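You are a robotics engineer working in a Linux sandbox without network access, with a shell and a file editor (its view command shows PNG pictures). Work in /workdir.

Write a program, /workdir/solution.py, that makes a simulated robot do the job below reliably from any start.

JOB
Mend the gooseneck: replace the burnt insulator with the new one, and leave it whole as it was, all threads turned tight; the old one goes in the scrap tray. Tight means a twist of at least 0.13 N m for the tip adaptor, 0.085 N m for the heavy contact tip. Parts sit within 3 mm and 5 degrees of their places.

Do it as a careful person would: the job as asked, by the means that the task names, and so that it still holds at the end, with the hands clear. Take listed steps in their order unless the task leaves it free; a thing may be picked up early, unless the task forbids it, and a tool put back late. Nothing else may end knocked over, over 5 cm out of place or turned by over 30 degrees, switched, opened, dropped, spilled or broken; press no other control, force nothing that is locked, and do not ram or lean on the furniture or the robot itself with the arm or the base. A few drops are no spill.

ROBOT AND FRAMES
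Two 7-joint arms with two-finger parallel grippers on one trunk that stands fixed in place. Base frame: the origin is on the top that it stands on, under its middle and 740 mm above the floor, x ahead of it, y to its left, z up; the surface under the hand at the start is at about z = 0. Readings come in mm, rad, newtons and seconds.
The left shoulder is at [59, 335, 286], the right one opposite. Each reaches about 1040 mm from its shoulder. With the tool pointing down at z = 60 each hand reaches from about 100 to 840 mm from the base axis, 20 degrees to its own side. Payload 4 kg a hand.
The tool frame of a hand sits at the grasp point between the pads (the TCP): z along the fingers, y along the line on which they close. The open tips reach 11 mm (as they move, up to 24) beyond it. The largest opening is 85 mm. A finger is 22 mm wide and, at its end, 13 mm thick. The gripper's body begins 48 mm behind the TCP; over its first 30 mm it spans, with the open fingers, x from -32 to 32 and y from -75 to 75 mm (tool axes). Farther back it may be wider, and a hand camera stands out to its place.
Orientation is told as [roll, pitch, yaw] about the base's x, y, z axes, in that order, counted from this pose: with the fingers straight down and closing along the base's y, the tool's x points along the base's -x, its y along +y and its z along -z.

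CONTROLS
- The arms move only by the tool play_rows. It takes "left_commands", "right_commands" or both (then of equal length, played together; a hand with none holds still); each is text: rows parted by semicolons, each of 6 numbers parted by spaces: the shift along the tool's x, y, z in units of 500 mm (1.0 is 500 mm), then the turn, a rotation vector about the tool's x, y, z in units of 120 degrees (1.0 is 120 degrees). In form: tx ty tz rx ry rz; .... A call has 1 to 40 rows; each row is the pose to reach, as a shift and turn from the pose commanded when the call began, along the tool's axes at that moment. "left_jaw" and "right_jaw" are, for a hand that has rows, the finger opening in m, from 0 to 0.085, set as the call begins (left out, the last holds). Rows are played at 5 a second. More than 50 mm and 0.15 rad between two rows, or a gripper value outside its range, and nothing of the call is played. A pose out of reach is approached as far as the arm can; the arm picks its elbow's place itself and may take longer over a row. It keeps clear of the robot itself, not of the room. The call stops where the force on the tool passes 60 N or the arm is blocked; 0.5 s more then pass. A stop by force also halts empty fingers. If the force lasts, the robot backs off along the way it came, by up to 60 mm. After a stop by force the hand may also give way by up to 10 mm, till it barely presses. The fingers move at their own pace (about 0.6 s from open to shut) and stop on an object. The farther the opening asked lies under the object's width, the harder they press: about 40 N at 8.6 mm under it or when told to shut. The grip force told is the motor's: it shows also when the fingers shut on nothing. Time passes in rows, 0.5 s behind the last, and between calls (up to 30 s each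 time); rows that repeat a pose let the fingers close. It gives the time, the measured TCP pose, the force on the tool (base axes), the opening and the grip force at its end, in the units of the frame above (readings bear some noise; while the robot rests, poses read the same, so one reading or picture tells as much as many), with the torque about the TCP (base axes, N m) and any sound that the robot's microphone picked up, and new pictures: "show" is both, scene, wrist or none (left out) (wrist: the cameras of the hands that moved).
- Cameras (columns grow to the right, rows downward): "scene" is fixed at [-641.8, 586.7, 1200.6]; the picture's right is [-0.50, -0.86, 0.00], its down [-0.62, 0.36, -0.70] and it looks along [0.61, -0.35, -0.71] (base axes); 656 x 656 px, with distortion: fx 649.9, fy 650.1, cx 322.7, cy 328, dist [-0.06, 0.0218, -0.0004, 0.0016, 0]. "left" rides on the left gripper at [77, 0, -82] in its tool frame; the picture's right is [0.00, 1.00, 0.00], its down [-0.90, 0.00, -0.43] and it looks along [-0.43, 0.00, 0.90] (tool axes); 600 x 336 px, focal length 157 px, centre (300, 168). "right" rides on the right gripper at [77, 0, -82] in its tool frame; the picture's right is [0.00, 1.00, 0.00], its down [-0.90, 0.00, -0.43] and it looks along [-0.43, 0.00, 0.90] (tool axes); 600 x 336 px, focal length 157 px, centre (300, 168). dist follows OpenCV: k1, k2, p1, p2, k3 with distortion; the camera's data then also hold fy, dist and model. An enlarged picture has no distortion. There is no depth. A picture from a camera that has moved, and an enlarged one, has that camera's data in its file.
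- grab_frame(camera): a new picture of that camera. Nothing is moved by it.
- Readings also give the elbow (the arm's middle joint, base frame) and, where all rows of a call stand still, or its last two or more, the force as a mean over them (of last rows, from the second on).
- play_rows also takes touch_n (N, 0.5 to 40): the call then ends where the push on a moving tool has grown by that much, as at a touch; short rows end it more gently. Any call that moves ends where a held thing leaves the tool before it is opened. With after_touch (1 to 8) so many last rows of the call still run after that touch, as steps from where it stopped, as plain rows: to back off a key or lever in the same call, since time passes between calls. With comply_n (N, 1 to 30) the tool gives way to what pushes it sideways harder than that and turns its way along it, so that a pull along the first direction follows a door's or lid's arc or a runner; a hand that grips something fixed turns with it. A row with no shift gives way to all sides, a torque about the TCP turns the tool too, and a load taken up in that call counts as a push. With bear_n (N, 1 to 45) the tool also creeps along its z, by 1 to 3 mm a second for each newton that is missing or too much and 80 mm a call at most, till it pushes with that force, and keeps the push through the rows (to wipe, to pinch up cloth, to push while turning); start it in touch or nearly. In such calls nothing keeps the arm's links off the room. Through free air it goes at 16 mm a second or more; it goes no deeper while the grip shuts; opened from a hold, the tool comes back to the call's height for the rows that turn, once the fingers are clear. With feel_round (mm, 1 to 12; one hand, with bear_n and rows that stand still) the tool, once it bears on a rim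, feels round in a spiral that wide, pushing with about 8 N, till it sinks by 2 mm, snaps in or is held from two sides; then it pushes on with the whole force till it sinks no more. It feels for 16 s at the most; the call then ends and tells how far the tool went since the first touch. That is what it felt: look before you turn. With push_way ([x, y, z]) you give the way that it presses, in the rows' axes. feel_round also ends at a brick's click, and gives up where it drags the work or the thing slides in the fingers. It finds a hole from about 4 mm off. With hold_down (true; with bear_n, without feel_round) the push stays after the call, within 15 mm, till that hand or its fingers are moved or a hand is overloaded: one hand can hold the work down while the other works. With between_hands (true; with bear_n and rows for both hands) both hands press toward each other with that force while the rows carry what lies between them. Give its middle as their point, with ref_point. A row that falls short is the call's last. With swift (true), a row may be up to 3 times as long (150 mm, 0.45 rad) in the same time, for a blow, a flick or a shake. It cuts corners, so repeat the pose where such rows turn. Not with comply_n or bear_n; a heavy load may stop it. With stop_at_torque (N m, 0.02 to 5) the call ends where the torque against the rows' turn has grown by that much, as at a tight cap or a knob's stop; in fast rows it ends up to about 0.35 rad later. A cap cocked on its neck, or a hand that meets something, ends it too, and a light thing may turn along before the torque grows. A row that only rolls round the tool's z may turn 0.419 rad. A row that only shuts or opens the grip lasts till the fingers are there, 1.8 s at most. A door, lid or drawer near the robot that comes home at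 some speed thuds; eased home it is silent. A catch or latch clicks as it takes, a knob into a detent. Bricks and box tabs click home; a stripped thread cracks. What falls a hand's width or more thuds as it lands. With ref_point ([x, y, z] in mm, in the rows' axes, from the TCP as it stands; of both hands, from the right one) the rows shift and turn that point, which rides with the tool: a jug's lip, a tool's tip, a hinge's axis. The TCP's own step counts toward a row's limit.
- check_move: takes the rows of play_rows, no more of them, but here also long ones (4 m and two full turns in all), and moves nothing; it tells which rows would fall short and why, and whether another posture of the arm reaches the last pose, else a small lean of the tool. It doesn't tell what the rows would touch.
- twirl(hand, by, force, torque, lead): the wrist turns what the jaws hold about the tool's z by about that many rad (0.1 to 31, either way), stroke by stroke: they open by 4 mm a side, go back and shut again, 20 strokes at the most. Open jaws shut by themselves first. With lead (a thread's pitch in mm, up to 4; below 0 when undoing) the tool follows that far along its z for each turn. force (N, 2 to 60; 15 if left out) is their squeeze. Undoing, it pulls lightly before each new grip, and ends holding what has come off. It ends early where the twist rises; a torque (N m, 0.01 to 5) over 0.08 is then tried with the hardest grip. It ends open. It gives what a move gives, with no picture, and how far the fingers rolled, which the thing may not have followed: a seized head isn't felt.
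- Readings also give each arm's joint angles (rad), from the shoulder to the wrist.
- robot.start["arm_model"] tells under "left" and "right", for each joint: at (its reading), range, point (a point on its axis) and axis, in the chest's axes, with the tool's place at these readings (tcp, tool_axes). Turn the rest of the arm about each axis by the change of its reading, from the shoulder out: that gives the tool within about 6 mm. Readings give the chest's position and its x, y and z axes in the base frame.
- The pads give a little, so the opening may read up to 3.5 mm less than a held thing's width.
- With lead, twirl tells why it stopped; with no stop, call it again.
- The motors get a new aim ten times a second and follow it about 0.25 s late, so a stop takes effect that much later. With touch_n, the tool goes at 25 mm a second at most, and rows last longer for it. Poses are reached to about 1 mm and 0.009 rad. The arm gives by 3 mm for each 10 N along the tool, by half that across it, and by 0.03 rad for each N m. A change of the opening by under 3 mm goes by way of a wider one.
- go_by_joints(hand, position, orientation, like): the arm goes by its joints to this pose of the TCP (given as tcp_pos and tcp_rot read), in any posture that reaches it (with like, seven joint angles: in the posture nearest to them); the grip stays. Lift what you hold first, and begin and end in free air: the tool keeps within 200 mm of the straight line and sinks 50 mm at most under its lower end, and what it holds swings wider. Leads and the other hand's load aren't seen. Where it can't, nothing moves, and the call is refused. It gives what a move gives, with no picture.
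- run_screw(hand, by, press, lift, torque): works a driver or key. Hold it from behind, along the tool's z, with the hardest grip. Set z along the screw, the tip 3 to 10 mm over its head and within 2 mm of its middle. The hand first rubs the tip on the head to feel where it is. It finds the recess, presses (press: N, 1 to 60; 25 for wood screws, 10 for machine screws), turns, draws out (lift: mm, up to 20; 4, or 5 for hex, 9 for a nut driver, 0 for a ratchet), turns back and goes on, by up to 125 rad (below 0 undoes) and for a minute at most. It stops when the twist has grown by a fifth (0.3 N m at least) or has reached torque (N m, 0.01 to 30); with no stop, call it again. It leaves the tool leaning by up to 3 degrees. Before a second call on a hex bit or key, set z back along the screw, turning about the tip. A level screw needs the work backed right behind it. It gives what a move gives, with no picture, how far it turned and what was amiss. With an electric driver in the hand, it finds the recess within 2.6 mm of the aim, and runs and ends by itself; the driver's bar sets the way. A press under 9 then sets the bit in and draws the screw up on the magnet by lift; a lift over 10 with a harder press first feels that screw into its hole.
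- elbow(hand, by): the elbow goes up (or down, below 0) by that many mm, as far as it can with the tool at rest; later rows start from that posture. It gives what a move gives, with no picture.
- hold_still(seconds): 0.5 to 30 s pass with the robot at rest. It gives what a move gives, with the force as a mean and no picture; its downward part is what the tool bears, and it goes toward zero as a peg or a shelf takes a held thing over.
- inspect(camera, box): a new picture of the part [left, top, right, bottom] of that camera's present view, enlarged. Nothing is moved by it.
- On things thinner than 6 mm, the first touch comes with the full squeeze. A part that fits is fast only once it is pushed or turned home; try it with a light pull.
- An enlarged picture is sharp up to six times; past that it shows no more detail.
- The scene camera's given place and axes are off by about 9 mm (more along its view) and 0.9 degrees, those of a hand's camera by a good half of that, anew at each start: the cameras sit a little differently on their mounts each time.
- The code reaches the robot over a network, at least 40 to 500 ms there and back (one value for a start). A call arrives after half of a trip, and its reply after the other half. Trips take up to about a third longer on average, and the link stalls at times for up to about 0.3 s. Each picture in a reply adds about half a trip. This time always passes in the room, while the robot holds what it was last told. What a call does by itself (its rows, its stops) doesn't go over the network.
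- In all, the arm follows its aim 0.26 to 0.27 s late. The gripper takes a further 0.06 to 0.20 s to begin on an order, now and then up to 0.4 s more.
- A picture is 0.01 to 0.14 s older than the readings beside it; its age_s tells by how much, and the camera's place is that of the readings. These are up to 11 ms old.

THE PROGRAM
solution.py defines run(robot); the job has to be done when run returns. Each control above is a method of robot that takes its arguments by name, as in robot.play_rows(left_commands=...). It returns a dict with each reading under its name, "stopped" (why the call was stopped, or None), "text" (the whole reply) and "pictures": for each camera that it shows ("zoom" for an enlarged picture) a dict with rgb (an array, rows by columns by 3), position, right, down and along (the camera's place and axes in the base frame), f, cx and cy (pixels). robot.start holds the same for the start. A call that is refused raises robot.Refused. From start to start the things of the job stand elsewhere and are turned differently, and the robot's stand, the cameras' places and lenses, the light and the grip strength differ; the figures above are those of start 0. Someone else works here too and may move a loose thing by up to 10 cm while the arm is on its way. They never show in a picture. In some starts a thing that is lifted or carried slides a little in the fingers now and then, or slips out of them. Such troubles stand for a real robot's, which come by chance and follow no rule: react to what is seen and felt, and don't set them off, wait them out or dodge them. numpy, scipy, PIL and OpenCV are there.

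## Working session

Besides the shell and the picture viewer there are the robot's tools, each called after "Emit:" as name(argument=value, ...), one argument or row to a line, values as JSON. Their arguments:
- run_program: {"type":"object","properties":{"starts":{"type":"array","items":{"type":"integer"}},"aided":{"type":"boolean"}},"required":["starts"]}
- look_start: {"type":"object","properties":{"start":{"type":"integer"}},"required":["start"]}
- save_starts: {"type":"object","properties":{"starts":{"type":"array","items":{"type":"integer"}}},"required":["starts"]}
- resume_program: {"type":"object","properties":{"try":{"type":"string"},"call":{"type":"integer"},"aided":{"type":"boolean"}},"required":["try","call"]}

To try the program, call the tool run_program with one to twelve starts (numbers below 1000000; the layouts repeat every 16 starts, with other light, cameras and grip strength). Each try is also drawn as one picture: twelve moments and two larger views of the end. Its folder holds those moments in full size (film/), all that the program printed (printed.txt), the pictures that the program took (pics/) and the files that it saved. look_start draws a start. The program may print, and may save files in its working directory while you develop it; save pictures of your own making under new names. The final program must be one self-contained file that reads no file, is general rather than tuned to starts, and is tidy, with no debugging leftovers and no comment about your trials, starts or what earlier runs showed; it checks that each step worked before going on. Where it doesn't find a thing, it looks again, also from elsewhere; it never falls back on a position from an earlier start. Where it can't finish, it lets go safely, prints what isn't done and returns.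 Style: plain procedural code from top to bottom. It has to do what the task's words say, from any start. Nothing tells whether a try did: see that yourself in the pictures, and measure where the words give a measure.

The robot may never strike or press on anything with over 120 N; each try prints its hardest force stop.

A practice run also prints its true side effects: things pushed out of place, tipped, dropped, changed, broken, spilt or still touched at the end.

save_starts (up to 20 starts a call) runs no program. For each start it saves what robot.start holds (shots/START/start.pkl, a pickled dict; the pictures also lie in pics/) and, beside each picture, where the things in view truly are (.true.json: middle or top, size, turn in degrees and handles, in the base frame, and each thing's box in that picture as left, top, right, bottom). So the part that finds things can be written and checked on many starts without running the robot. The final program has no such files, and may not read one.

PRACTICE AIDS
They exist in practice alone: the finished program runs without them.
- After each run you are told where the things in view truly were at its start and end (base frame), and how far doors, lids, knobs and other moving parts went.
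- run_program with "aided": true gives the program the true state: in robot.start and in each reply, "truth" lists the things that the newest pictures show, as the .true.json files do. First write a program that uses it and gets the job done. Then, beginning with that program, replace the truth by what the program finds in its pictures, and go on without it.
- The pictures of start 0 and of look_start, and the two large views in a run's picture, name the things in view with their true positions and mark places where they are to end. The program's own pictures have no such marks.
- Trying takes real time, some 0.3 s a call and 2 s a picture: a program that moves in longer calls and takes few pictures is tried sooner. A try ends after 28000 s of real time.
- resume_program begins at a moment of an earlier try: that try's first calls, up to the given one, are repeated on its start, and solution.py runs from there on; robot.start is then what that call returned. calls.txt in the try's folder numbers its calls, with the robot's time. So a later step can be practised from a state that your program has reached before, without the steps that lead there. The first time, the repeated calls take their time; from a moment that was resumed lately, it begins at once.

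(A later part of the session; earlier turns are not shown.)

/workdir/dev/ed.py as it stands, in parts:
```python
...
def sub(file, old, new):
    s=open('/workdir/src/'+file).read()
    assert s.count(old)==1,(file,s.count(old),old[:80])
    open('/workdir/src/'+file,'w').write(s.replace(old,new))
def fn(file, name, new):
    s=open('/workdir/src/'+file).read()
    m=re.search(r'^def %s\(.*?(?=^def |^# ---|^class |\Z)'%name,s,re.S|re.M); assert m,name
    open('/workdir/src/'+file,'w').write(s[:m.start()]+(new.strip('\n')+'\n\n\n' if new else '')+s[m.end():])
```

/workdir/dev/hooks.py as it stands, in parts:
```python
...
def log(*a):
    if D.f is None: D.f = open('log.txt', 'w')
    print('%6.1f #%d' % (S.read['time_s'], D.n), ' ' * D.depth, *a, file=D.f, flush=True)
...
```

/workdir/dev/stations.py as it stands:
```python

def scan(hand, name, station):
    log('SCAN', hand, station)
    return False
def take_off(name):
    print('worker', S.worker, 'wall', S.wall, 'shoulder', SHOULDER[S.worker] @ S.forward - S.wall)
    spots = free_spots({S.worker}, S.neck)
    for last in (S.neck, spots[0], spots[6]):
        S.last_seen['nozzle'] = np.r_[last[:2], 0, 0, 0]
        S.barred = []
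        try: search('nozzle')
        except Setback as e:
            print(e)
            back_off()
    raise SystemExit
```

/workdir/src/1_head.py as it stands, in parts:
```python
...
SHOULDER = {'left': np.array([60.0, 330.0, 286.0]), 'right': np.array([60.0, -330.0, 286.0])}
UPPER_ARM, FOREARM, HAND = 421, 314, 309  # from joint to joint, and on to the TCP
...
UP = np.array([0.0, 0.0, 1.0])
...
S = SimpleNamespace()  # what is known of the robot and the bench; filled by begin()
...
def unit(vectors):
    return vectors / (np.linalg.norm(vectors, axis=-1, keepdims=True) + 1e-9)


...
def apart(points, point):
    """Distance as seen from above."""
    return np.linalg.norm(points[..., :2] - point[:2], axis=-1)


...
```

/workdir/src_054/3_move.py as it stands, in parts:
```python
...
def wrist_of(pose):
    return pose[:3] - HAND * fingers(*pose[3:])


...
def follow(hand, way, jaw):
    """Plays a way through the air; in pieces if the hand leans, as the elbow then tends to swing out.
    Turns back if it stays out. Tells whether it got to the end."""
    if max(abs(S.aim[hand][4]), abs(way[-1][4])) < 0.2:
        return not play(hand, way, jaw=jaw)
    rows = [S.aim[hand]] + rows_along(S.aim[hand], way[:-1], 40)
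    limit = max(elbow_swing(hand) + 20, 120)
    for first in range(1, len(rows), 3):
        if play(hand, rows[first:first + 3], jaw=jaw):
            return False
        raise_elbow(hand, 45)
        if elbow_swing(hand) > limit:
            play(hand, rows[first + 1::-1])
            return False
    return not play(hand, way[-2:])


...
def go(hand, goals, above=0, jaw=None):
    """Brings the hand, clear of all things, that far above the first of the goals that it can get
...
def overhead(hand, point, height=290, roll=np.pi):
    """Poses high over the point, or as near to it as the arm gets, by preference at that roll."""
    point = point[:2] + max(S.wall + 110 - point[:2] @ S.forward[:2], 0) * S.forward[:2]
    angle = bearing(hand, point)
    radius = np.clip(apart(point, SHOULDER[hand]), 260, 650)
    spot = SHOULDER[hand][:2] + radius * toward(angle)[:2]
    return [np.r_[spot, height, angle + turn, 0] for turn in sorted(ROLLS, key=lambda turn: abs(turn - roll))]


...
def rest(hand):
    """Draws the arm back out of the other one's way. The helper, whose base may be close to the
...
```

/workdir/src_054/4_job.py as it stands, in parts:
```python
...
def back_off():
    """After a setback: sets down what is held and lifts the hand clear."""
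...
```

Emit:
run_program(
  starts=[138,3,5,1,0,2],
  aided=true,
)

```text
start 138: the program ran to its end; ended at 222 s after 250 calls; force stops 0; side effects: none; picture: runs/057_start138/film.png
truly, at the start (base frame, mm): insulator middle [31.0, 159.0, 8.0], turned -153.0 degrees; heavy contact tip middle [210.0, 292.0, 182.0], turned -135.0 degrees; push-on nozzle middle [210.0, 292.0, 165.0], turned -135.0 degrees; scrap top [142.0, 45.0, 4.0], turned -135.0 degrees; leaflet middle [555.0, 228.0, 133.0], turned -142.0 degrees; grooved drive roll middle [274.0, 2.0, 10.0], turned -141.0 degrees
truly, at the end (base frame, mm): insulator middle [31.0, 159.0, 8.0], turned -153.0 degrees; spatter guard middle [210.0, 292.0, 178.0], turned -135.0 degrees; heavy contact tip middle [210.0, 292.0, 182.0], turned -135.0 degrees; push-on nozzle middle [210.0, 292.0, 165.0], turned -135.0 degrees; scrap top [142.0, 45.0, 4.0], turned -135.0 degrees; grooved drive roll middle [274.0, 2.0, 10.0], turned -141.0 degrees; leaflet middle [555.0, 228.0, 133.0], turned -142.0 degrees; scrap tray middle [142.0, 45.0, 13.0], turned -135.0 degrees
worker right wall -448.30179143773233 shoulder 173.10590419108217
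the nozzle is not to be seen
the nozzle is not to be seen
the right arm was held up

start 3: the program ran to its end; ended at 259 s after 193 calls; force stops 0; side effects: none; picture: runs/057_start3/film.png
truly, at the start (base frame, mm): insulator middle [286.0, 198.0, 8.0], turned 152.0 degrees; heavy contact tip middle [210.0, 292.0, 182.0], turned -135.0 degrees; push-on nozzle middle [210.0, 292.0, 165.0], turned -135.0 degrees; scrap top [173.0, 74.0, 4.0], turned -122.0 degrees; grooved drive roll middle [274.0, 2.0, 10.0], turned -141.0 degrees; leaflet middle [565.0, 223.0, 133.0], turned -150.0 degrees
truly, at the end (base frame, mm): insulator middle [286.0, 198.0, 8.0], turned 152.0 degrees; spatter guard middle [210.0, 292.0, 178.0], turned -135.0 degrees; heavy contact tip middle [210.0, 292.0, 182.0], turned -135.0 degrees; push-on nozzle middle [210.0, 292.0, 165.0], turned -135.0 degrees; scrap top [173.0, 74.0, 4.0], turned -122.0 degrees; grooved drive roll middle [274.0, 2.0, 10.0], turned -141.0 degrees; scrap tray middle [173.0, 74.0, 13.0], turned -122.0 degrees; leaflet middle [565.0, 223.0, 133.0], turned -150.0 degrees
worker right wall -445.8118796203472 shoulder 170.61599237369705
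the nozzle is not to be seen
the nozzle is not to be seen
the nozzle is not to be seen

start 5: the program ran to its end; ended at 257 s after 415 calls; force stops 0; side effects: none; picture: runs/057_start5/film.png
truly, at the start (base frame, mm): insulator middle [306.0, -204.0, 8.0], turned -3.0 degrees; heavy contact tip middle [203.0, -285.0, 182.0], turned -45.0 degrees; push-on nozzle middle [203.0, -285.0, 165.0], turned -45.0 degrees; scrap top [518.0, -395.0, 4.0], turned -16.0 degrees; leaflet middle [371.0, 20.0, 133.0], turned -40.0 degrees; inlet guide middle [337.0, -547.0, 20.0], turned -47.0 degrees; scrap tray middle [518.0, -395.0, 13.0], turned -16.0 degrees; grooved drive roll middle [493.0, -221.0, 10.0], turned -51.0 degrees
truly, at the end (base frame, mm): insulator middle [306.0, -204.0, 8.0], turned -3.0 degrees; spatter guard middle [203.0, -285.0, 178.0], turned -45.0 degrees; heavy contact tip middle [203.0, -285.0, 182.0], turned -45.0 degrees; push-on nozzle middle [203.0, -285.0, 165.0], turned -45.0 degrees; scrap top [518.0, -395.0, 4.0], turned -16.0 degrees; leaflet middle [371.0, 20.0, 133.0], turned -40.0 degrees; grooved drive roll middle [493.0, -221.0, 10.0], turned -51.0 degrees; scrap tray middle [518.0, -395.0, 13.0], turned -16.0 degrees; inlet guide middle [337.0, -547.0, 20.0], turned -47.0 degrees
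worker left wall -444.23868032519556 shoulder 168.04523527485622
the nozzle is not to be seen
the nozzle is not to be seen
the nozzle is not to be seen

start 1: the program ran to its end; ended at 213 s after 240 calls; force stops 0; side effects: none; picture: runs/057_start1/film.png
truly, at the start (base frame, mm): insulator middle [190.0, -135.0, 8.0], turned 34.0 degrees; push-on nozzle middle [108.0, -205.0, 165.0], turned 90.0 degrees; scrap top [72.0, 135.0, 4.0], turned 103.0 degrees; inlet guide middle [198.0, 75.0, 20.0], turned 88.0 degrees
truly, at the end (base frame, mm): insulator middle [190.0, -135.0, 8.0], turned 34.0 degrees; spatter guard middle [108.0, -205.0, 178.0], turned 90.0 degrees; heavy contact tip middle [108.0, -205.0, 182.0], turned 90.0 degrees; push-on nozzle middle [108.0, -205.0, 165.0], turned 90.0 degrees; scrap top [72.0, 135.0, 4.0], turned 103.0 degrees; inlet guide middle [198.0, 75.0, 20.0], turned 88.0 degrees
worker left wall -378.70535838412826 shoulder 441.7399864527595
the left arm was held up
the nozzle is not to be seen
the nozzle is not to be seen

start 0: the program ran to its end; ended at 273 s after 486 calls; force stops 0; side effects: none; picture: runs/057_start0/film.png
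truly, at the start (base frame, mm): insulator middle [153.0, 58.0, 8.0], turned -95.0 degrees; push-on nozzle middle [42.0, 155.0, 165.0], turned -90.0 degrees; scrap top [82.0, -179.0, 4.0], turned -124.0 degrees; leaflet middle [272.0, 398.0, 133.0], turned -78.0 degrees
truly, at the end (base frame, mm): insulator middle [153.0, 58.0, 8.0], turned -95.0 degrees; spatter guard middle [42.0, 155.0, 178.0], turned -90.0 degrees; heavy contact tip middle [42.0, 155.0, 182.0], turned -90.0 degrees; push-on nozzle middle [42.0, 155.0, 165.0], turned -90.0 degrees; scrap top [82.0, -179.0, 4.0], turned -124.0 degrees; inlet guide middle [-48.0, -125.0, 20.0], turned -92.0 degrees; scrap tray middle [82.0, -179.0, 13.0], turned -124.0 degrees
worker right wall -554.5131645346513 shoulder 490.4295101380514
the nozzle is not to be seen
the right arm was held up
the nozzle is not to be seen

start 2: the program ran to its end; ended at 196 s after 214 calls; force stops 0; side effects: none; picture: runs/057_start2/film.png
truly, at the start (base frame, mm): insulator middle [258.0, -177.0, 8.0], turned -85.0 degrees; push-on nozzle middle [158.0, -155.0, 165.0], turned 90.0 degrees
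truly, at the end (base frame, mm): insulator middle [258.0, -177.0, 8.0], turned -85.0 degrees; spatter guard middle [158.0, -155.0, 178.0], turned 90.0 degrees; heavy contact tip middle [158.0, -155.0, 182.0], turned 90.0 degrees; push-on nozzle middle [158.0, -155.0, 165.0], turned 90.0 degrees; scrap top [47.0, 164.0, 4.0], turned 75.0 degrees; inlet guide middle [248.0, 125.0, 20.0], turned 88.0 degrees
worker left wall -335.20138200613326 shoulder 398.2360100747645
the nozzle is not to be seen
the nozzle is not to be seen
the nozzle is not to be seen
```

```bash
cd /workdir && for k in 138 1 0; do echo "== $k"; grep -v "\. check" runs/057_start$k/log.txt | grep -B7 -A3 "SETBACK the .* held up" | sed -E 's/ +/ /g; s/F \[[^]]*\] Mz [-0-9.]+ w [0-9.]+//' | cut -c1-330; done; for k in 138 3 5 1 0 2; do echo $k $(grep -oE " W-?[0-9]+ J" runs/057_start$k/log.txt | tr -d ' WJ' | sort -n | head -12); done
```

```text
== 138
 203.6 #221 > search nozzle
 216.8 #245 . r [345.5 254.5 289.1] [ 0.01 0. -3.06]  e64 W236 J1.0,1.2,-1.8,0.3,1.6,2.0,-1.3 {'right_jaw': 0.085} 
 216.8 #245 = go right [17] -> [344.68 254.34 290. 3.22 0. ]
 216.8 #245 SCAN right [345. 255. 0. 0. 0.]
 216.8 #245 > rest right
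 217.7 #246 . r [345.4 254.6 289. ] [ 0.01 0. -3.06]  e64 W236 J1.0,1.2,-1.8,0.3,1.6,2.0,-1.3 
 220.4 #248 . r [355. 32.3 345. ] [ 0.01 0.01 -2.46]  e192 W6 J0.2,0.8,-1.6,1.2,0.8,1.8,-0.9 ['the right upper arm leant on something, up to 37 N', 'stopped in row 10 (right hand): the arm was blocked (upper arm on something outside); the commanded pose is now the measured one']
 220.4 #248 SETBACK the right arm was held up
 220.4 #248 > back_off
 221.2 #249 . r [354.8 33. 345.5] [ 0. 0.01 -2.47]  e191 W6 J0.2,0.8,-1.6,1.2,0.8,1.8,-0.9 {'right_jaw': np.float64(0.085)} ['the right upper arm leant on something, up to 17 N']
 222.1 #250 . r [354.5 33. 345.8] [ 0. 0.01 -2.46]  e191 W6 J0.2,0.8,-1.6,1.2,0.8,1.8,-0.9 ['the right upper arm leant on something, up to 20 N']
== 1
 62.1 #43 = find_gooseneck [9] [ 110. -200. 1.65] -> [ 110. -205. 1.58] T([108.0, -205.0, 165.0] tilt 0 yaw 90.0 @43)
 62.1 #46 = wrist_limit left -1 -> 231.0
 62.1 #49 = wrist_limit left 1 -> 341.0
 62.1 #49 = find_tray [9] -> [ 70. 140. 1.8] T([72.0, 135.0, 13.0] tilt 0 yaw 103.0 @43)
 62.1 #49 = find_leaflet [9] -> [ 30. -495. 1.13] T([-134.0, -446.0, 133.0] tilt 0 yaw 91.0 @43)
 62.1 #49 > search nozzle
 69.3 #51 . l [ 104. -201.5 264.6] [-0. 0. -3.13]  e10 W447 J1.6,0.6,0.1,1.2,-0.1,1.4,-1.4 {'left_jaw': 0.085} ['stopped in row 5 (left hand): the arm was blocked (arm near the other arm); the commanded pose is now the measured one']
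 69.3 #51 SETBACK the left arm was held up
 69.3 #51 > back_off
 70.3 #52 . l [ 103.9 -201.6 264.5] [-0. 0. -3.13]  e10 W447 J1.6,0.6,0.1,1.2,-0.1,1.4,-1.4 {'left_jaw': np.float64(0.085)} 
 71.2 #53 . l [ 103.9 -201.6 264.6] [-0. 0. -3.13]  e10 W447 J1.6,0.6,0.1,1.2,-0.1,1.4,-1.4 
== 0
 164.4 #271 . r [125.3 155.4 291.3] [-0. 0. -1.69]  e6 W461 J1.4,0.4,-0.0,1.3,0.0,1.4,0.0 
 166.9 #273 . r [236.9 52.6 360. ] [ 0. 0. -2.]  e1 W444 J1.2,0.3,0.1,1.4,-0.0,1.5,0.0 
 166.9 #324 = go right [17] -> None
 166.9 #324 > rest right
 175.3 #325 . r [ 51. -100.3 439.5] [ 0. -0. -1.54]  e-7 W493 J1.5,-0.2,-0.1,1.6,-0.0,1.7,0.0 {'hand': 'right'} 
 175.3 #325 = go left [17] -> None
 185.7 #328 . r [-141.1 277.2 294.5] [0. 0.01 1.5 ]  e46 W555 J1.8,1.0,-0.6,0.5,0.5,1.8,2.6 {'right_jaw': 0.085} ["stopped in row 31 (right hand): the arm was blocked (arm near the robot's body); the commanded pose is now the measured one"]
 185.7 #328 SETBACK the right arm was held up
 185.7 #328 > back_off
 186.5 #329 . r [-138.2 278.1 295.3] [0. 0. 1.49]  e50 W551 J1.8,1.0,-0.6,0.5,0.5,1.8,2.6 {'right_jaw': np.float64(0.085)} 
 187.3 #330 . r [-138.1 278.1 295.4] [0. 0. 1.49]  e50 W551 J1.8,1.0,-0.6,0.5,0.5,1.8,2.6 
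138 6 6 6 138 139 155 176 184 184 184 188 192
3 132 150 159 164 169 180 189 192 193 193 197 197
5 132 132 133 148 152 152 161 162 168 181 190 196
1 340 358 373 373 377 377 408 412 424 425 425 430
0 413 413 428 433 435 437 442 444 449 461 461 471
2 333 367 370 374 374 375 375 381 381 382 395 395
```

```bash
cd /workdir && python3 - <<'E'
exec(open('dev/ed.py').read())
fn('3_move.py','elbow_swing','''
def elbow_swing(hand):
    """How far the elbow has swung out sideways, or will have once a stretched arm bends."""
    line = unit(wrist_of(S.aim[hand]) - SHOULDER[hand])
    across = np.cross(line, S.read[hand + '_elbow'] - SHOULDER[hand])
    return abs(across @ unit(UP - line[2] * line)) * max(1, 150 / np.linalg.norm(across))
''')
E
./mk.sh dev dev/stations.py
```

```text
(no output)
```

Emit:
run_program(
  starts=[138,10,3,4,7,11,13,14],
  aided=true,
)

```text
start 138: the program ran to its end; ended at 316 s after 388 calls; force stops 0; side effects: none; picture: runs/058_start138/film.png
truly, at the start (base frame, mm): insulator middle [31.0, 159.0, 8.0], turned -153.0 degrees; heavy contact tip middle [210.0, 292.0, 182.0], turned -135.0 degrees; push-on nozzle middle [210.0, 292.0, 165.0], turned -135.0 degrees; scrap top [142.0, 45.0, 4.0], turned -135.0 degrees; leaflet middle [555.0, 228.0, 133.0], turned -142.0 degrees; grooved drive roll middle [274.0, 2.0, 10.0], turned -141.0 degrees
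truly, at the end (base frame, mm): insulator middle [31.0, 159.0, 8.0], turned -153.0 degrees; spatter guard middle [210.0, 292.0, 178.0], turned -135.0 degrees; heavy contact tip middle [210.0, 292.0, 182.0], turned -135.0 degrees; push-on nozzle middle [210.0, 292.0, 165.0], turned -135.0 degrees; scrap top [142.0, 45.0, 4.0], turned -135.0 degrees; leaflet middle [555.0, 228.0, 133.0], turned -142.0 degrees; grooved drive roll middle [274.0, 2.0, 10.0], turned -141.0 degrees; scrap tray middle [142.0, 45.0, 13.0], turned -135.0 degrees
worker right wall -465.09170919927584 shoulder 197.78381666796662
the nozzle is not to be seen
the nozzle is not to be seen
the nozzle is not to be seen

start 10: the program ran to its end; ended at 221 s after 256 calls; force stops 0; side effects: none; picture: runs/058_start10/film.png
truly, at the start (base frame, mm): insulator middle [31.0, 159.0, 8.0], turned -153.0 degrees; heavy contact tip middle [210.0, 292.0, 182.0], turned -135.0 degrees; push-on nozzle middle [210.0, 292.0, 165.0], turned -135.0 degrees; scrap top [142.0, 45.0, 4.0], turned -135.0 degrees; leaflet middle [555.0, 228.0, 133.0], turned -142.0 degrees; grooved drive roll middle [274.0, 2.0, 10.0], turned -141.0 degrees; scrap tray middle [142.0, 45.0, 13.0], turned -135.0 degrees
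truly, at the end (base frame, mm): insulator middle [31.0, 159.0, 8.0], turned -153.0 degrees; spatter guard middle [210.0, 292.0, 178.0], turned -135.0 degrees; heavy contact tip middle [210.0, 292.0, 182.0], turned -135.0 degrees; push-on nozzle middle [210.0, 292.0, 165.0], turned -135.0 degrees; scrap top [142.0, 45.0, 4.0], turned -135.0 degrees; grooved drive roll middle [274.0, 2.0, 10.0], turned -141.0 degrees; scrap tray middle [142.0, 45.0, 13.0], turned -135.0 degrees; leaflet middle [555.0, 228.0, 133.0], turned -142.0 degrees
worker right wall -448.8100448764714 shoulder 171.71047114118085
the nozzle is not to be seen
the nozzle is not to be seen
the right arm was held up

start 3: the program ran to its end; ended at 299 s after 270 calls; force stops 0; side effects: none; picture: runs/058_start3/film.png
truly, at the start (base frame, mm): insulator middle [286.0, 198.0, 8.0], turned 152.0 degrees; heavy contact tip middle [210.0, 292.0, 182.0], turned -135.0 degrees; push-on nozzle middle [210.0, 292.0, 165.0], turned -135.0 degrees; scrap top [173.0, 74.0, 4.0], turned -122.0 degrees; grooved drive roll middle [274.0, 2.0, 10.0], turned -141.0 degrees; leaflet middle [565.0, 223.0, 133.0], turned -150.0 degrees
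truly, at the end (base frame, mm): insulator middle [286.0, 198.0, 8.0], turned 152.0 degrees; spatter guard middle [210.0, 292.0, 178.0], turned -135.0 degrees; heavy contact tip middle [210.0, 292.0, 182.0], turned -135.0 degrees; push-on nozzle middle [210.0, 292.0, 165.0], turned -135.0 degrees; scrap top [173.0, 74.0, 4.0], turned -122.0 degrees; grooved drive roll middle [274.0, 2.0, 10.0], turned -141.0 degrees; scrap tray middle [173.0, 74.0, 13.0], turned -122.0 degrees; leaflet middle [565.0, 223.0, 133.0], turned -150.0 degrees
worker right wall -446.21914255059545 shoulder 171.0232553039453
the nozzle is not to be seen
the nozzle is not to be seen
the nozzle is not to be seen

start 4: the program ran to its end; ended at 421 s after 508 calls; force stops 0; side effects: none; picture: runs/058_start4/film.png
truly, at the start (base frame, mm): insulator middle [203.0, -194.0, 8.0], turned 160.0 degrees; heavy contact tip middle [203.0, -285.0, 182.0], turned -45.0 degrees; push-on nozzle middle [203.0, -285.0, 165.0], turned -45.0 degrees; scrap top [442.0, -482.0, 4.0], turned -56.0 degrees; leaflet middle [319.0, -28.0, 133.0], turned -41.0 degrees; inlet guide middle [337.0, -547.0, 20.0], turned -47.0 degrees; grooved drive roll middle [493.0, -221.0, 10.0], turned -51.0 degrees; scrap tray middle [442.0, -482.0, 13.0], turned -56.0 degrees
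truly, at the end (base frame, mm): insulator middle [203.0, -194.0, 8.0], turned 160.0 degrees; spatter guard middle [203.0, -285.0, 178.0], turned -45.0 degrees; heavy contact tip middle [203.0, -285.0, 182.0], turned -45.0 degrees; push-on nozzle middle [203.0, -285.0, 165.0], turned -45.0 degrees; scrap top [442.0, -482.0, 4.0], turned -56.0 degrees; leaflet middle [319.0, -28.0, 133.0], turned -41.0 degrees
worker left wall -445.15764294207844 shoulder 168.9641978917391
the nozzle is not to be seen
the nozzle is not to be seen
the nozzle is not to be seen

start 7: the program ran to its end; ended at 262 s after 463 calls; force stops 0; side effects: none; picture: runs/058_start7/film.png
truly, at the start (base frame, mm): insulator middle [226.0, -198.0, 8.0], turned 55.0 degrees; heavy contact tip middle [203.0, -285.0, 182.0], turned -45.0 degrees; push-on nozzle middle [203.0, -285.0, 165.0], turned -45.0 degrees; scrap top [420.0, -362.0, 4.0], turned -15.0 degrees; leaflet middle [306.0, 50.0, 133.0], turned -39.0 degrees; grooved drive roll middle [493.0, -221.0, 10.0], turned -51.0 degrees; inlet guide middle [337.0, -547.0, 20.0], turned -47.0 degrees; scrap tray middle [420.0, -362.0, 13.0], turned -15.0 degrees
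truly, at the end (base frame, mm): insulator middle [226.0, -198.0, 8.0], turned 55.0 degrees; spatter guard middle [203.0, -285.0, 178.0], turned -45.0 degrees; heavy contact tip middle [203.0, -285.0, 182.0], turned -45.0 degrees; push-on nozzle middle [203.0, -285.0, 165.0], turned -45.0 degrees; scrap top [420.0, -362.0, 4.0], turned -15.0 degrees; scrap tray middle [420.0, -362.0, 13.0], turned -15.0 degrees; grooved drive roll middle [493.0, -221.0, 10.0], turned -51.0 degrees; inlet guide middle [337.0, -547.0, 20.0], turned -47.0 degrees; leaflet middle [306.0, 50.0, 133.0], turned -39.0 degrees
worker left wall -448.5524994717296 shoulder 172.35905442139028
the nozzle is not to be seen
the nozzle is not to be seen
the nozzle is not to be seen

start 11: the program ran to its end; ended at 267 s after 372 calls; force stops 0; side effects: none; picture: runs/058_start11/film.png
truly, at the start (base frame, mm): insulator middle [137.0, -255.0, 8.0], turned -146.0 degrees; heavy contact tip middle [203.0, -285.0, 182.0], turned -45.0 degrees; push-on nozzle middle [203.0, -285.0, 165.0], turned -45.0 degrees; scrap top [435.0, -405.0, 4.0], turned -6.0 degrees; leaflet middle [309.0, 54.0, 133.0], turned -30.0 degrees; inlet guide middle [337.0, -547.0, 20.0], turned -47.0 degrees; grooved drive roll middle [493.0, -221.0, 10.0], turned -51.0 degrees
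truly, at the end (base frame, mm): insulator middle [137.0, -255.0, 8.0], turned -146.0 degrees; spatter guard middle [203.0, -285.0, 178.0], turned -45.0 degrees; heavy contact tip middle [203.0, -285.0, 182.0], turned -45.0 degrees; push-on nozzle middle [203.0, -285.0, 165.0], turned -45.0 degrees; scrap top [435.0, -405.0, 4.0], turned -6.0 degrees; grooved drive roll middle [493.0, -221.0, 10.0], turned -51.0 degrees; scrap tray middle [435.0, -405.0, 13.0], turned -6.0 degrees; leaflet middle [309.0, 54.0, 133.0], turned -30.0 degrees; inlet guide middle [337.0, -547.0, 20.0], turned -47.0 degrees
worker left wall -437.2810690978126 shoulder 157.33695221468952
the nozzle is not to be seen
the nozzle is not to be seen
the nozzle is not to be seen

start 13: the program ran to its end; ended at 288 s after 388 calls; force stops 0; side effects: none; picture: runs/058_start13/film.png
truly, at the start (base frame, mm): insulator middle [241.0, -220.0, 8.0], turned 135.0 degrees; heavy contact tip middle [203.0, -285.0, 182.0], turned -45.0 degrees; push-on nozzle middle [203.0, -285.0, 165.0], turned -45.0 degrees; scrap top [424.0, -359.0, 4.0], turned -40.0 degrees; leaflet middle [251.0, 27.0, 133.0], turned -42.0 degrees; inlet guide middle [337.0, -547.0, 20.0], turned -47.0 degrees; grooved drive roll middle [493.0, -221.0, 10.0], turned -51.0 degrees; scrap tray middle [424.0, -359.0, 13.0], turned -40.0 degrees
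truly, at the end (base frame, mm): insulator middle [241.0, -220.0, 8.0], turned 135.0 degrees; spatter guard middle [203.0, -285.0, 178.0], turned -45.0 degrees; heavy contact tip middle [203.0, -285.0, 182.0], turned -45.0 degrees; push-on nozzle middle [203.0, -285.0, 165.0], turned -45.0 degrees; scrap top [424.0, -359.0, 4.0], turned -40.0 degrees; scrap tray middle [424.0, -359.0, 13.0], turned -40.0 degrees; grooved drive roll middle [493.0, -221.0, 10.0], turned -51.0 degrees; inlet guide middle [337.0, -547.0, 20.0], turned -47.0 degrees; leaflet middle [251.0, 27.0, 133.0], turned -42.0 degrees
worker left wall -448.1218733724214 shoulder 168.17775648929836
the nozzle is not to be seen
the nozzle is not to be seen
the nozzle is not to be seen

start 14: the program ran to its end; ended at 301 s after 395 calls; force stops 0; side effects: none; picture: runs/058_start14/film.png
truly, at the start (base frame, mm): insulator middle [313.0, -461.0, 8.0], turned -149.0 degrees; heavy contact tip middle [203.0, -285.0, 182.0], turned -45.0 degrees; push-on nozzle middle [203.0, -285.0, 165.0], turned -45.0 degrees; scrap top [433.0, -331.0, 4.0], turned -64.0 degrees; leaflet middle [361.0, 58.0, 133.0], turned -33.0 degrees; grooved drive roll middle [493.0, -221.0, 10.0], turned -51.0 degrees; inlet guide middle [337.0, -547.0, 20.0], turned -47.0 degrees
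truly, at the end (base frame, mm): insulator middle [313.0, -461.0, 8.0], turned -149.0 degrees; spatter guard middle [203.0, -285.0, 178.0], turned -45.0 degrees; heavy contact tip middle [203.0, -285.0, 182.0], turned -45.0 degrees; push-on nozzle middle [203.0, -285.0, 165.0], turned -45.0 degrees; scrap top [433.0, -331.0, 4.0], turned -64.0 degrees; scrap tray middle [433.0, -331.0, 13.0], turned -64.0 degrees; grooved drive roll middle [493.0, -221.0, 10.0], turned -51.0 degrees; leaflet middle [361.0, 58.0, 133.0], turned -33.0 degrees; inlet guide middle [337.0, -547.0, 20.0], turned -47.0 degrees
worker left wall -451.924320190392 shoulder 171.98020330726894
the nozzle is not to be seen
the nozzle is not to be seen
the nozzle is not to be seen
```

```bash
cd /workdir; for k in 138 10 3 4 7 11 13 14; do echo $k $(grep -oE " W-?[0-9]+ J" runs/058_start$k/log.txt | tr -d ' WJ' | sort -n | head -12) elbows $(grep -c "'by'" runs/058_start$k/log.txt); done; grep -h "leant\|blocked" runs/058*/log.txt | sed -E 's/ +/ /g; s/F \[[^]]*\] Mz [-0-9.]+ w [0-9.]+//' | cut -c1-250
```

```text
138 163 163 164 164 168 174 195 198 199 199 203 203 elbows 3
10 5 7 7 136 137 171 181 181 181 194 202 208 elbows 2
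3 133 138 153 157 167 170 183 186 186 191 191 191 elbows 1
4 125 131 133 134 158 191 195 198 198 210 216 218 elbows 4
7 134 135 137 153 154 168 169 170 182 182 185 195 elbows 1
11 114 150 151 164 165 171 174 180 203 204 209 212 elbows 1
13 126 128 132 152 154 164 171 174 187 200 200 216 elbows 1
14 133 134 172 174 184 189 191 206 214 216 221 223 elbows 0
 219.6 #254 . r [340.4 12.3 352.7] [ 0. 0. -2.19]  e187 W5 J0.2,0.7,-1.5,1.3,0.7,1.7,-0.6 ['the right upper arm leant on something, up to 34 N', 'stopped in row 11 (right hand): the arm was blocked; the commanded pose is now the measured one']
```

```bash
cd /workdir && grep -v "\. check" runs/058_start10/log.txt | grep -B12 -A3 "SETBACK the .* held up" | sed -E 's/ +/ /g; s/F \[[^]]*\] Mz [-0-9.]+ w [0-9.]+//' | cut -c1-330; grep -v "\. check" runs/058_start138/log.txt | grep -A12 "search nozzle" | tail -13 | sed -E 's/ +/ /g; s/F \[[^]]*\] Mz [-0-9.]+ w [0-9.]+//' | cut -c1-330
```

```text
 199.8 #230 = go right [17] -> [250. 150. 290. 5.74 0. ]
 199.8 #230 SCAN right [250. 150. 0. 0. 0.]
 203.7 #232 . r [451.7 147.6 290.8] [ 0. -0. -2.25]  e9 W194 J0.9,0.8,-0.0,0.7,0.0,1.7,0.0 {'right_jaw': 0.085} 
 203.7 #232 = go right [17] -> [450. 150. 290. 4.04 0. ]
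 203.7 #232 SCAN right [450. 150. 0.]
 212.3 #250 . r [322.8 261.2 288.6] [-0. -0. -1.28]  e75 W238 J1.0,1.2,-1.7,0.4,1.6,2.0,0.4 {'right_jaw': 0.085} 
 212.3 #250 = go right [17] -> [323.75 264.08 290. 5. 0. ]
 212.3 #250 SCAN right [350. 323.21 0. ]
 212.3 #250 > rest right
 213.0 #251 . r [322.6 261.3 288.8] [-0. -0. -1.28]  e78 W236 J1.0,1.2,-1.7,0.4,1.6,2.0,0.4 
 216.9 #252 . r [322.5 261.3 288.7] [-0. -0. -1.28]  e74 W239 J1.0,1.2,-1.7,0.4,1.5,2.0,0.4 {'hand': 'right', 'by': 68.56669039921445} 
 219.6 #254 . r [340.4 12.3 352.7] [ 0. 0. -2.19]  e187 W5 J0.2,0.7,-1.5,1.3,0.7,1.7,-0.6 ['the right upper arm leant on something, up to 34 N', 'stopped in row 11 (right hand): the arm was blocked; the commanded pose is now the measured one']
 219.6 #254 SETBACK the right arm was held up
 219.6 #254 > back_off
 220.4 #255 . r [340. 13. 352.7] [ 0. 0. -2.19]  e185 W7 J0.2,0.7,-1.5,1.3,0.7,1.7,-0.6 {'right_jaw': np.float64(0.085)} 
 221.2 #256 . r [340. 13. 352.7] [ 0. 0. -2.19]  e185 W7 J0.2,0.7,-1.5,1.3,0.7,1.7,-0.6 
 199.9 #212 > search nozzle
 213.2 #236 . r [346.8 254.4 288. ] [ 0. -0. -3.07]  e63 W244 J1.0,1.2,-1.8,0.3,1.7,2.0,-1.3 {'right_jaw': 0.085} 
 213.2 #236 = go right [17] -> [344.68 254.34 290. 3.22 0. ]
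 213.2 #236 SCAN right [345. 255. 0. 0. 0.]
 213.2 #236 > rest right
 214.1 #237 . r [346.8 254.4 288.1] [ 0. -0. -3.07]  e63 W244 J1.0,1.2,-1.8,0.3,1.7,2.0,-1.3 
 218.2 #238 . r [346.8 254.3 288.5] [ 0. -0. -3.07]  e16 W280 J1.1,1.0,-0.1,0.4,0.1,1.8,-1.1 {'hand': 'right', 'by': 72.96669039921397} 
 221.4 #240 . r [347.6 -25. 358.7] [ 0. -0.01 -2.33]  e28 W168 J0.6,0.3,-0.3,1.4,0.1,1.5,-0.1 
 223.7 #241 . r [ 113.7 -106.6 439.5] [ 0. 0. -1.8]  e-6 W163 J1.2,-0.2,-0.1,1.6,-0.0,1.7,0.0 {'hand': 'right'} 
 227.9 #243 . r [345.6 253.2 289.3] [ 0.01 -0. 2.86]  e1 W294 J1.1,1.0,0.1,0.4,-0.1,1.8,-1.4 {'right_jaw': 0.085} 
 227.9 #243 = go right [17] -> [344.68 254.34 290. 2.87 0. ]
 227.9 #243 SCAN right [345. 255. 0. 0. 0.]
 235.4 #245 . r [346.3 253.6 289.1] [-0. 0. -0.62]  e15 W280 J1.1,1.0,-0.2,0.4,0.2,1.8,1.4 {'right_jaw': 0.085} 
```

```bash
cd /workdir && python3 - <<'E'
exec(open('dev/ed.py').read())
sub('3_move.py','''    """Plays a way through the air; in pieces if the hand leans, as the elbow then tends to swing out.
    Turns back if it stays out. Tells whether it got to the end."""
    if max(abs(S.aim[hand][4]), abs(way[-1][4])) < 0.2:
''','''    """Plays a way through the air; in pieces if the hand leans, as the elbow then tends to swing out,
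    or if that is out already near the wall. Turns back if it stays out. Tells whether it got to the end."""
    near_wall = elbow_swing(hand) > 70 and S.read[hand + '_elbow'] @ S.forward < S.wall + 300
    if max(abs(S.aim[hand][4]), abs(way[-1][4])) < 0.2 and not near_wall:
''')
E
cat > dev/stretch.py <<'E'

def take_off(name):
    hand = S.worker
    for first, second in (((450, 150), (350, 323)), ((450, 150), (345, 255)), ((250, 150), (400, 330)), ((450, 150), (300, 400))):
        for roll in (np.pi, 3.9, 2.2):
            S.barred = []
            try:
                log('TEST', first, second, roll)
                for p, r in ((first, np.pi), (second, roll)):
                    go(hand, overhead(hand, np.array(p, float), 290, r), jaw=85)
                rest(hand)
            except Setback as e:
                print(e); back_off()
    raise SystemExit
E
./mk.sh dev dev/stretch.py
```

```text
(no output)
```

Emit:
run_program(
  starts=[10],
  aided=true,
)

```text
start 10: the program ran to its end; ended at 248 s after 329 calls; force stops 0; side effects: none; picture: runs/059_start10/film.png
truly, at the start (base frame, mm): insulator middle [31.0, 159.0, 8.0], turned -153.0 degrees; heavy contact tip middle [210.0, 292.0, 182.0], turned -135.0 degrees; push-on nozzle middle [210.0, 292.0, 165.0], turned -135.0 degrees; scrap top [142.0, 45.0, 4.0], turned -135.0 degrees; leaflet middle [555.0, 228.0, 133.0], turned -142.0 degrees; grooved drive roll middle [274.0, 2.0, 10.0], turned -141.0 degrees; scrap tray middle [142.0, 45.0, 13.0], turned -135.0 degrees
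truly, at the end (base frame, mm): insulator middle [31.0, 159.0, 8.0], turned -153.0 degrees; spatter guard middle [210.0, 292.0, 178.0], turned -135.0 degrees; heavy contact tip middle [210.0, 292.0, 182.0], turned -135.0 degrees; push-on nozzle middle [210.0, 292.0, 165.0], turned -135.0 degrees; scrap top [142.0, 45.0, 4.0], turned -135.0 degrees
```

```bash
cd /workdir && grep -v "\. check\|= go" runs/059_start10/log.txt | awk '/TEST/{p=1} p' | sed -E 's/ +/ /g; s/F \[[^]]*\] Mz [-0-9.]+ w [0-9.]+//' | cut -c1-150 | head -130
```

```text
 55.0 #49 TEST (450, 150) (350, 323) 3.141592653589793
 63.7 #51 . r [448.3 153.3 290.3] [ 0. 0. -2.25]  e-12 W219 J1.0,0.8,0.2,0.7,-0.1,1.7,0.1 {'right_jaw': 0.085} 
 68.0 #69 . r [323. 263.5 290.4] [ 0. 0. -1.28]  e-17 W313 J1.2,0.9,0.4,0.4,-0.3,1.8,0.8 {'right_jaw': 0.085} 
 68.0 #69 > rest right
 68.8 #70 . r [323.2 263.4 290.7] [ 0. 0. -1.28]  e-17 W313 J1.2,0.9,0.4,0.4,-0.3,1.8,0.8 
 71.8 #72 . r [334.5 -13.5 360.4] [ 0. -0. -2.29]  e-44 W225 J1.3,0.3,0.7,1.4,-0.2,1.5,0.2 
 74.5 #73 . r [ 114.1 -107.1 439.9] [ 0. 0. -1.81]  e-3 W131 J1.2,-0.2,-0.1,1.6,-0.0,1.7,0.0 {'hand': 'right'} 
 74.5 #73 TEST (450, 150) (350, 323) 3.9
 78.6 #75 . r [451.7 149.3 286.5] [ 0. -0. -2.25]  e1 W204 J0.9,0.8,0.0,0.7,-0.0,1.6,0.0 {'right_jaw': 0.085} 
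 85.1 #144 . r [452.1 149.2 286.6] [ 0. -0. -2.25]  e1 W204 J0.9,0.8,0.0,0.7,-0.0,1.6,0.0 
 88.1 #146 . r [409.7 -93.7 364.7] [-0. 0. -2.55]  e0 W151 J0.7,0.3,0.1,1.4,-0.0,1.5,0.0 
 91.8 #148 . r [324.5 267.4 289.3] [-0. -0. -1.28]  e13 W288 J1.1,1.0,-0.1,0.3,0.1,1.8,0.7 {'right_jaw': 0.085} 
 91.8 #148 > rest right
 92.6 #149 . r [324.6 267.3 289.5] [-0. -0. -1.28]  e13 W287 J1.1,1.0,-0.1,0.3,0.1,1.8,0.7 
 95.7 #151 . r [335.4 -13.2 357.6] [ 0. 0. -2.29]  e1 W179 J0.9,0.3,0.0,1.4,-0.0,1.5,0.0 
 97.8 #152 . r [ 113.6 -106.8 440.1] [ 0. 0. -1.81]  e-8 W136 J1.2,-0.2,-0.1,1.6,-0.0,1.7,0.0 {'hand': 'right'} 
 97.8 #152 TEST (450, 150) (350, 323) 2.2
 101.8 #154 . r [449.9 154.3 289. ] [-0. -0. -2.25]  e1 W206 J0.9,0.8,0.1,0.7,-0.0,1.7,0.0 {'right_jaw': 0.085} 
 107.6 #223 . r [449.7 154.1 289.4] [-0. -0. -2.25]  e2 W204 J0.9,0.8,0.1,0.7,-0.0,1.7,0.0 
 110.5 #225 . r [412.3 -96.4 361.1] [ 0. -0. -2.55]  e-4 W155 J0.7,0.3,0.1,1.4,-0.0,1.5,0.0 
 114.2 #227 . r [323. 264.3 291.5] [ 0.01 0. -3.03]  e-3 W302 J1.2,1.0,0.2,0.4,-0.1,1.8,-1.0 {'right_jaw': 0.085} 
 114.2 #227 > rest right
 115.0 #228 . r [323.2 264.1 291.8] [ 0. 0. -3.03]  e-4 W303 J1.2,1.0,0.2,0.4,-0.1,1.8,-1.0 
 118.0 #230 . r [335.8 -15.1 358.9] [ 0. -0. -2.29]  e2 W177 J0.9,0.3,0.1,1.4,-0.0,1.5,0.0 
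 119.9 #231 . r [ 113.6 -106.7 440. ] [-0. 0. -1.81]  e-8 W137 J1.2,-0.2,-0.1,1.6,-0.0,1.7,0.1 {'hand': 'right'} 
 119.9 #231 TEST (450, 150) (345, 255) 3.141592653589793
 124.0 #233 . r [448.5 148.4 291. ] [ 0. -0. -2.24]  e2 W203 J0.9,0.8,0.0,0.7,-0.0,1.6,0.0 {'right_jaw': 0.085} 
 126.9 #235 . r [359. 240.2 332.4] [ 0.01 0. -2.04]  e4 W281 J1.1,1.1,0.0,0.0,-0.0,2.1,0.0 {'right_jaw': 0.085} ['right hand out of reach, approached 
 128.1 #237 . r [351.6 248.9 304. ] [-0. -0. -2.26]  e4 W278 J1.1,1.0,0.1,0.3,-0.1,1.9,-0.2 {'right_jaw': 0.085} 
 129.1 #238 . r [346.4 255. 287. ] [-0. -0. -2.36]  e1 W285 J1.1,1.0,0.1,0.4,-0.1,1.8,-0.3 {'right_jaw': 0.085} 
 130.1 #239 . r [346.4 254.4 289.5] [-0. -0. -2.36]  e1 W285 J1.1,1.0,0.1,0.4,-0.1,1.8,-0.3 
 130.1 #239 > rest right
 131.1 #240 . r [346.4 254.5 289.5] [-0. -0. -2.36]  e1 W285 J1.1,1.0,0.1,0.4,-0.1,1.8,-0.3 
 134.2 #242 . r [349.3 -26.6 358.6] [ 0. 0. -2.33]  e1 W173 J0.8,0.3,0.0,1.4,-0.0,1.5,0.0 
 136.2 #243 . r [ 113.6 -106.8 439.9] [-0. 0. -1.81]  e-8 W137 J1.2,-0.2,-0.1,1.6,-0.0,1.7,0.0 {'hand': 'right'} 
 136.2 #243 TEST (450, 150) (345, 255) 3.9
 140.3 #245 . r [447.9 151.5 287.9] [ 0. -0. -2.24]  e4 W202 J0.9,0.8,0.0,0.7,-0.0,1.6,0.0 {'right_jaw': 0.085} 
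 143.2 #255 . r [359.7 242.6 329.2] [ 0.01 0. -1.74]  e5 W279 J1.1,1.1,0.0,0.0,0.0,2.0,0.3 {'right_jaw': 0.085} ['right hand out of reach, approached 
 144.5 #257 . r [356. 244.2 319.7] [-0. 0.01 -1.49]  e4 W276 J1.1,1.0,0.0,0.2,-0.0,1.9,0.6 {'right_jaw': 0.085} 
 145.6 #258 . r [351.6 247.3 307.6] [ 0. 0. -1.11]  e8 W273 J1.1,1.0,-0.0,0.3,0.0,1.9,0.9 {'right_jaw': 0.085} 
 146.9 #259 . r [347.4 251.5 295.3] [ 0. 0. -0.74]  e12 W272 J1.1,1.0,-0.1,0.4,0.1,1.8,1.3 {'right_jaw': 0.085} 
 147.9 #260 . r [345.7 252.4 290.3] [ 0. 0. -0.61]  e12 W272 J1.1,1.0,-0.1,0.4,0.1,1.8,1.4 {'right_jaw': 0.085} 
 148.9 #261 . r [345.8 252.4 290.4] [ 0. 0. -0.62]  e12 W272 J1.1,1.0,-0.1,0.4,0.1,1.8,1.4 
 148.9 #261 > rest right
 149.7 #262 . r [345.8 252.4 290.4] [ 0. 0. -0.62]  e12 W272 J1.1,1.0,-0.1,0.4,0.1,1.8,1.4 
 153.5 #264 . r [348.5 -24.9 360.9] [-0. 0.01 -2.32]  e-12 W188 J1.0,0.2,0.2,1.4,-0.1,1.5,0.1 
 155.4 #265 . r [ 113.6 -107. 440.1] [-0. 0. -1.8]  e-3 W133 J1.2,-0.2,-0.1,1.6,-0.0,1.7,0.0 {'hand': 'right'} 
 155.4 #265 TEST (450, 150) (345, 255) 2.2
 159.6 #267 . r [452.9 149.8 287.9] [ 0. -0. -2.25]  e0 W205 J0.9,0.8,0.1,0.7,-0.0,1.7,0.0 {'right_jaw': 0.085} 
 162.8 #273 . r [348.5 249. 285.8] [ 0.01 0. -2.72]  e-20 W302 J1.2,0.9,0.4,0.4,-0.3,1.8,-0.6 {'right_jaw': 0.085} 
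 162.8 #273 > rest right
 163.6 #274 . r [348.5 249. 286.1] [ 0.01 0. -2.72]  e-19 W301 J1.2,0.9,0.4,0.4,-0.3,1.8,-0.6 
 166.6 #276 . r [347.4 -25.3 365. ] [ 0. 0. -2.33]  e-22 W198 J1.1,0.2,0.3,1.4,-0.1,1.5,0.1 
 168.7 #277 . r [ 113.5 -107.2 440. ] [ 0. -0. -1.81]  e-8 W137 J1.2,-0.2,-0.1,1.6,-0.0,1.7,0.0 {'hand': 'right'} 
 168.7 #277 TEST (250, 150) (400, 330) 3.141592653589793
 172.0 #279 . r [251.6 151.9 289.8] [-0. 0. -1.94]  e17 W240 J1.1,0.5,-0.1,1.2,0.0,1.4,-0.0 {'right_jaw': 0.085} 
 174.3 #281 . r [362.4 248.1 290.4] [-0. -0. -2.04]  e6 W271 J1.1,1.0,-0.0,0.3,0.0,1.8,0.0 {'right_jaw': 0.085} 
 174.3 #281 > rest right
 175.1 #282 . r [362.3 248.1 290.7] [-0. -0. -2.04]  e8 W269 J1.1,1.0,-0.0,0.3,0.0,1.8,0.0 
 178.2 #284 . r [353.6 -29.8 357.9] [-0.01 0. -2.34]  e4 W169 J0.8,0.3,0.0,1.4,-0.0,1.5,0.0 
 180.1 #285 . r [ 114. -106.6 440.1] [-0. 0. -1.81]  e-10 W137 J1.1,-0.2,-0.1,1.6,-0.0,1.7,0.1 {'hand': 'right'} 
 180.1 #285 TEST (250, 150) (400, 330) 3.9
 183.3 #287 . r [251.1 149.3 290.2] [ 0. 0. -1.94]  e11 W244 J1.1,0.5,-0.1,1.2,0.0,1.4,-0.0 {'right_jaw': 0.085} 
 185.7 #289 . r [359.1 248.2 290.3] [ 0. -0. -1.34]  e14 W266 J1.1,1.0,-0.2,0.4,0.1,1.8,0.7 {'right_jaw': 0.085} 
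 185.7 #289 > rest right
 186.4 #290 . r [359.2 248.2 290.5] [ 0. -0. -1.34]  e16 W263 J1.1,1.0,-0.2,0.4,0.1,1.8,0.7 
 189.5 #292 . r [355.4 -31.3 359.8] [ 0. 0.01 -2.34]  e7 W166 J0.8,0.3,-0.0,1.4,0.0,1.5,0.0 
 191.6 #293 . r [ 114.1 -106.7 439.9] [ 0. -0. -1.81]  e-9 W137 J1.1,-0.2,-0.1,1.6,-0.0,1.7,0.0 {'hand': 'right'} 
 191.6 #293 TEST (250, 150) (400, 330) 2.2
 194.8 #295 . r [249.4 150.8 290. ] [-0. 0. -1.94]  e11 W245 J1.2,0.5,-0.1,1.2,0.0,1.4,-0.0 {'right_jaw': 0.085} 
 197.9 #297 . r [356.1 248.2 289.1] [ 0. -0. -3.08]  e-4 W283 J1.1,1.0,0.2,0.4,-0.1,1.8,-1.0 {'right_jaw': 0.085} 
 197.9 #297 > rest right
 198.7 #298 . r [356.1 248.3 289.3] [-0. -0. -3.08]  e-5 W284 J1.1,1.0,0.2,0.4,-0.1,1.8,-1.0 
 201.7 #300 . r [353.7 -27.7 359.7] [-0. 0.01 -2.34]  e3 W170 J0.8,0.3,0.0,1.4,-0.0,1.5,0.0 
 203.6 #301 . r [ 113.3 -106.6 439.6] [ 0. 0. -1.81]  e-7 W134 J1.2,-0.2,-0.1,1.6,-0.0,1.7,0.0 {'hand': 'right'} 
 203.6 #301 TEST (450, 150) (300, 400) 3.141592653589793
 207.7 #303 . r [453.1 151.2 288.3] [-0. -0.01 -2.24]  e3 W202 J0.9,0.8,0.0,0.6,-0.0,1.7,0.0 {'right_jaw': 0.085} 
 211.0 #305 . r [262.9 285.5 285.1] [-0. -0. -1.88]  e-20 W348 J1.3,0.9,0.4,0.4,-0.3,1.8,0.1 {'right_jaw': 0.085} 
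 211.0 #305 > rest right
 211.8 #306 . r [262.9 285.5 285.4] [-0. -0. -1.88]  e-20 W348 J1.3,0.9,0.4,0.4,-0.3,1.8,0.1 
 214.8 #308 . r [304.2 14.9 365.7] [ 0. -0. -2.19]  e-34 W226 J1.3,0.3,0.5,1.4,-0.1,1.5,0.1 
 217.2 #309 . r [ 114.1 -106.9 439.6] [-0. -0. -1.8]  e-6 W136 J1.2,-0.2,-0.1,1.6,-0.0,1.7,0.0 {'hand': 'right'} 
 217.2 #309 TEST (450, 150) (300, 400) 3.9
 221.2 #311 . r [450.9 147.9 289.7] [ 0.01 0. -2.25]  e1 W204 J0.9,0.8,0.0,0.7,-0.0,1.6,0.0 {'right_jaw': 0.085} 
 224.6 #313 . r [273.6 281.6 328.5] [ 0.01 0. -1.23]  e5 W330 J1.2,1.1,-0.0,0.0,0.0,2.0,0.7 {'right_jaw': 0.085} ['right hand out of reach, approached
 226.6 #315 . r [262.4 286.5 291.2] [-0. -0. -0.83]  e-15 W342 J1.3,1.0,0.3,0.4,-0.3,1.8,1.1 {'right_jaw': 0.085} 
 226.6 #315 > rest right
 227.3 #316 . r [262.4 286.6 291.2] [-0. -0. -0.83]  e-15 W344 J1.3,1.0,0.3,0.4,-0.3,1.8,1.1 
 230.6 #318 . r [300.4 12.6 361.5] [-0. -0. -2.19]  e-53 W244 J1.4,0.3,0.7,1.4,-0.2,1.5,0.2 
 233.5 #319 . r [ 113.5 -107. 440. ] [-0. 0. -1.81]  e0 W129 J1.2,-0.2,-0.1,1.6,-0.0,1.7,0.0 {'hand': 'right'} 
 233.5 #319 TEST (450, 150) (300, 400) 2.2
 237.6 #321 . r [452.5 150.8 291.8] [-0. -0. -2.25]  e0 W205 J0.9,0.8,0.1,0.7,-0.0,1.7,0.0 {'right_jaw': 0.085} 
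 240.1 #323 . r [281.9 277.3 330.4] [-0. 0.01 -2.88]  e6 W323 J1.2,1.0,0.1,0.0,-0.1,2.0,-0.9 {'right_jaw': 0.085} ['right hand out of reach, approache
 242.0 #325 . r [261.7 287.5 288.1] [-0. -0.01 -2.58]  e-2 W331 J1.3,1.0,0.1,0.4,-0.1,1.8,-0.7 {'right_jaw': 0.085} 
 242.0 #325 > rest right
 242.8 #326 . r [261.8 287.4 288.1] [-0. -0. -2.58]  e-2 W331 J1.3,1.0,0.1,0.4,-0.1,1.8,-0.7 
 245.9 #328 . r [303. 10.7 355.3] [-0.01 0. -2.19]  e4 W185 J1.0,0.3,0.0,1.4,-0.0,1.5,0.0 
 247.9 #329 . r [ 113.2 -106.7 439.9] [ 0. 0. -1.81]  e-10 W138 J1.2,-0.2,-0.1,1.6,-0.0,1.7,0.0 {'hand': 'right'} 
```

```bash
cd /workdir && python3 - <<'E'
exec(open('dev/ed.py').read())
sub('3_move.py','''    radius = np.clip(apart(point, SHOULDER[hand]), 260, 650)
''','''    farthest = np.sqrt(700 ** 2 - (height + HAND - SHOULDER[hand][2]) ** 2)  # with the elbow still bent
    radius = np.clip(apart(point, SHOULDER[hand]), 260, farthest)
''')
E
awk 'length>110' src/*.py; ./mk.sh dev; cp -r src src_060
```

```text
(no output)
```

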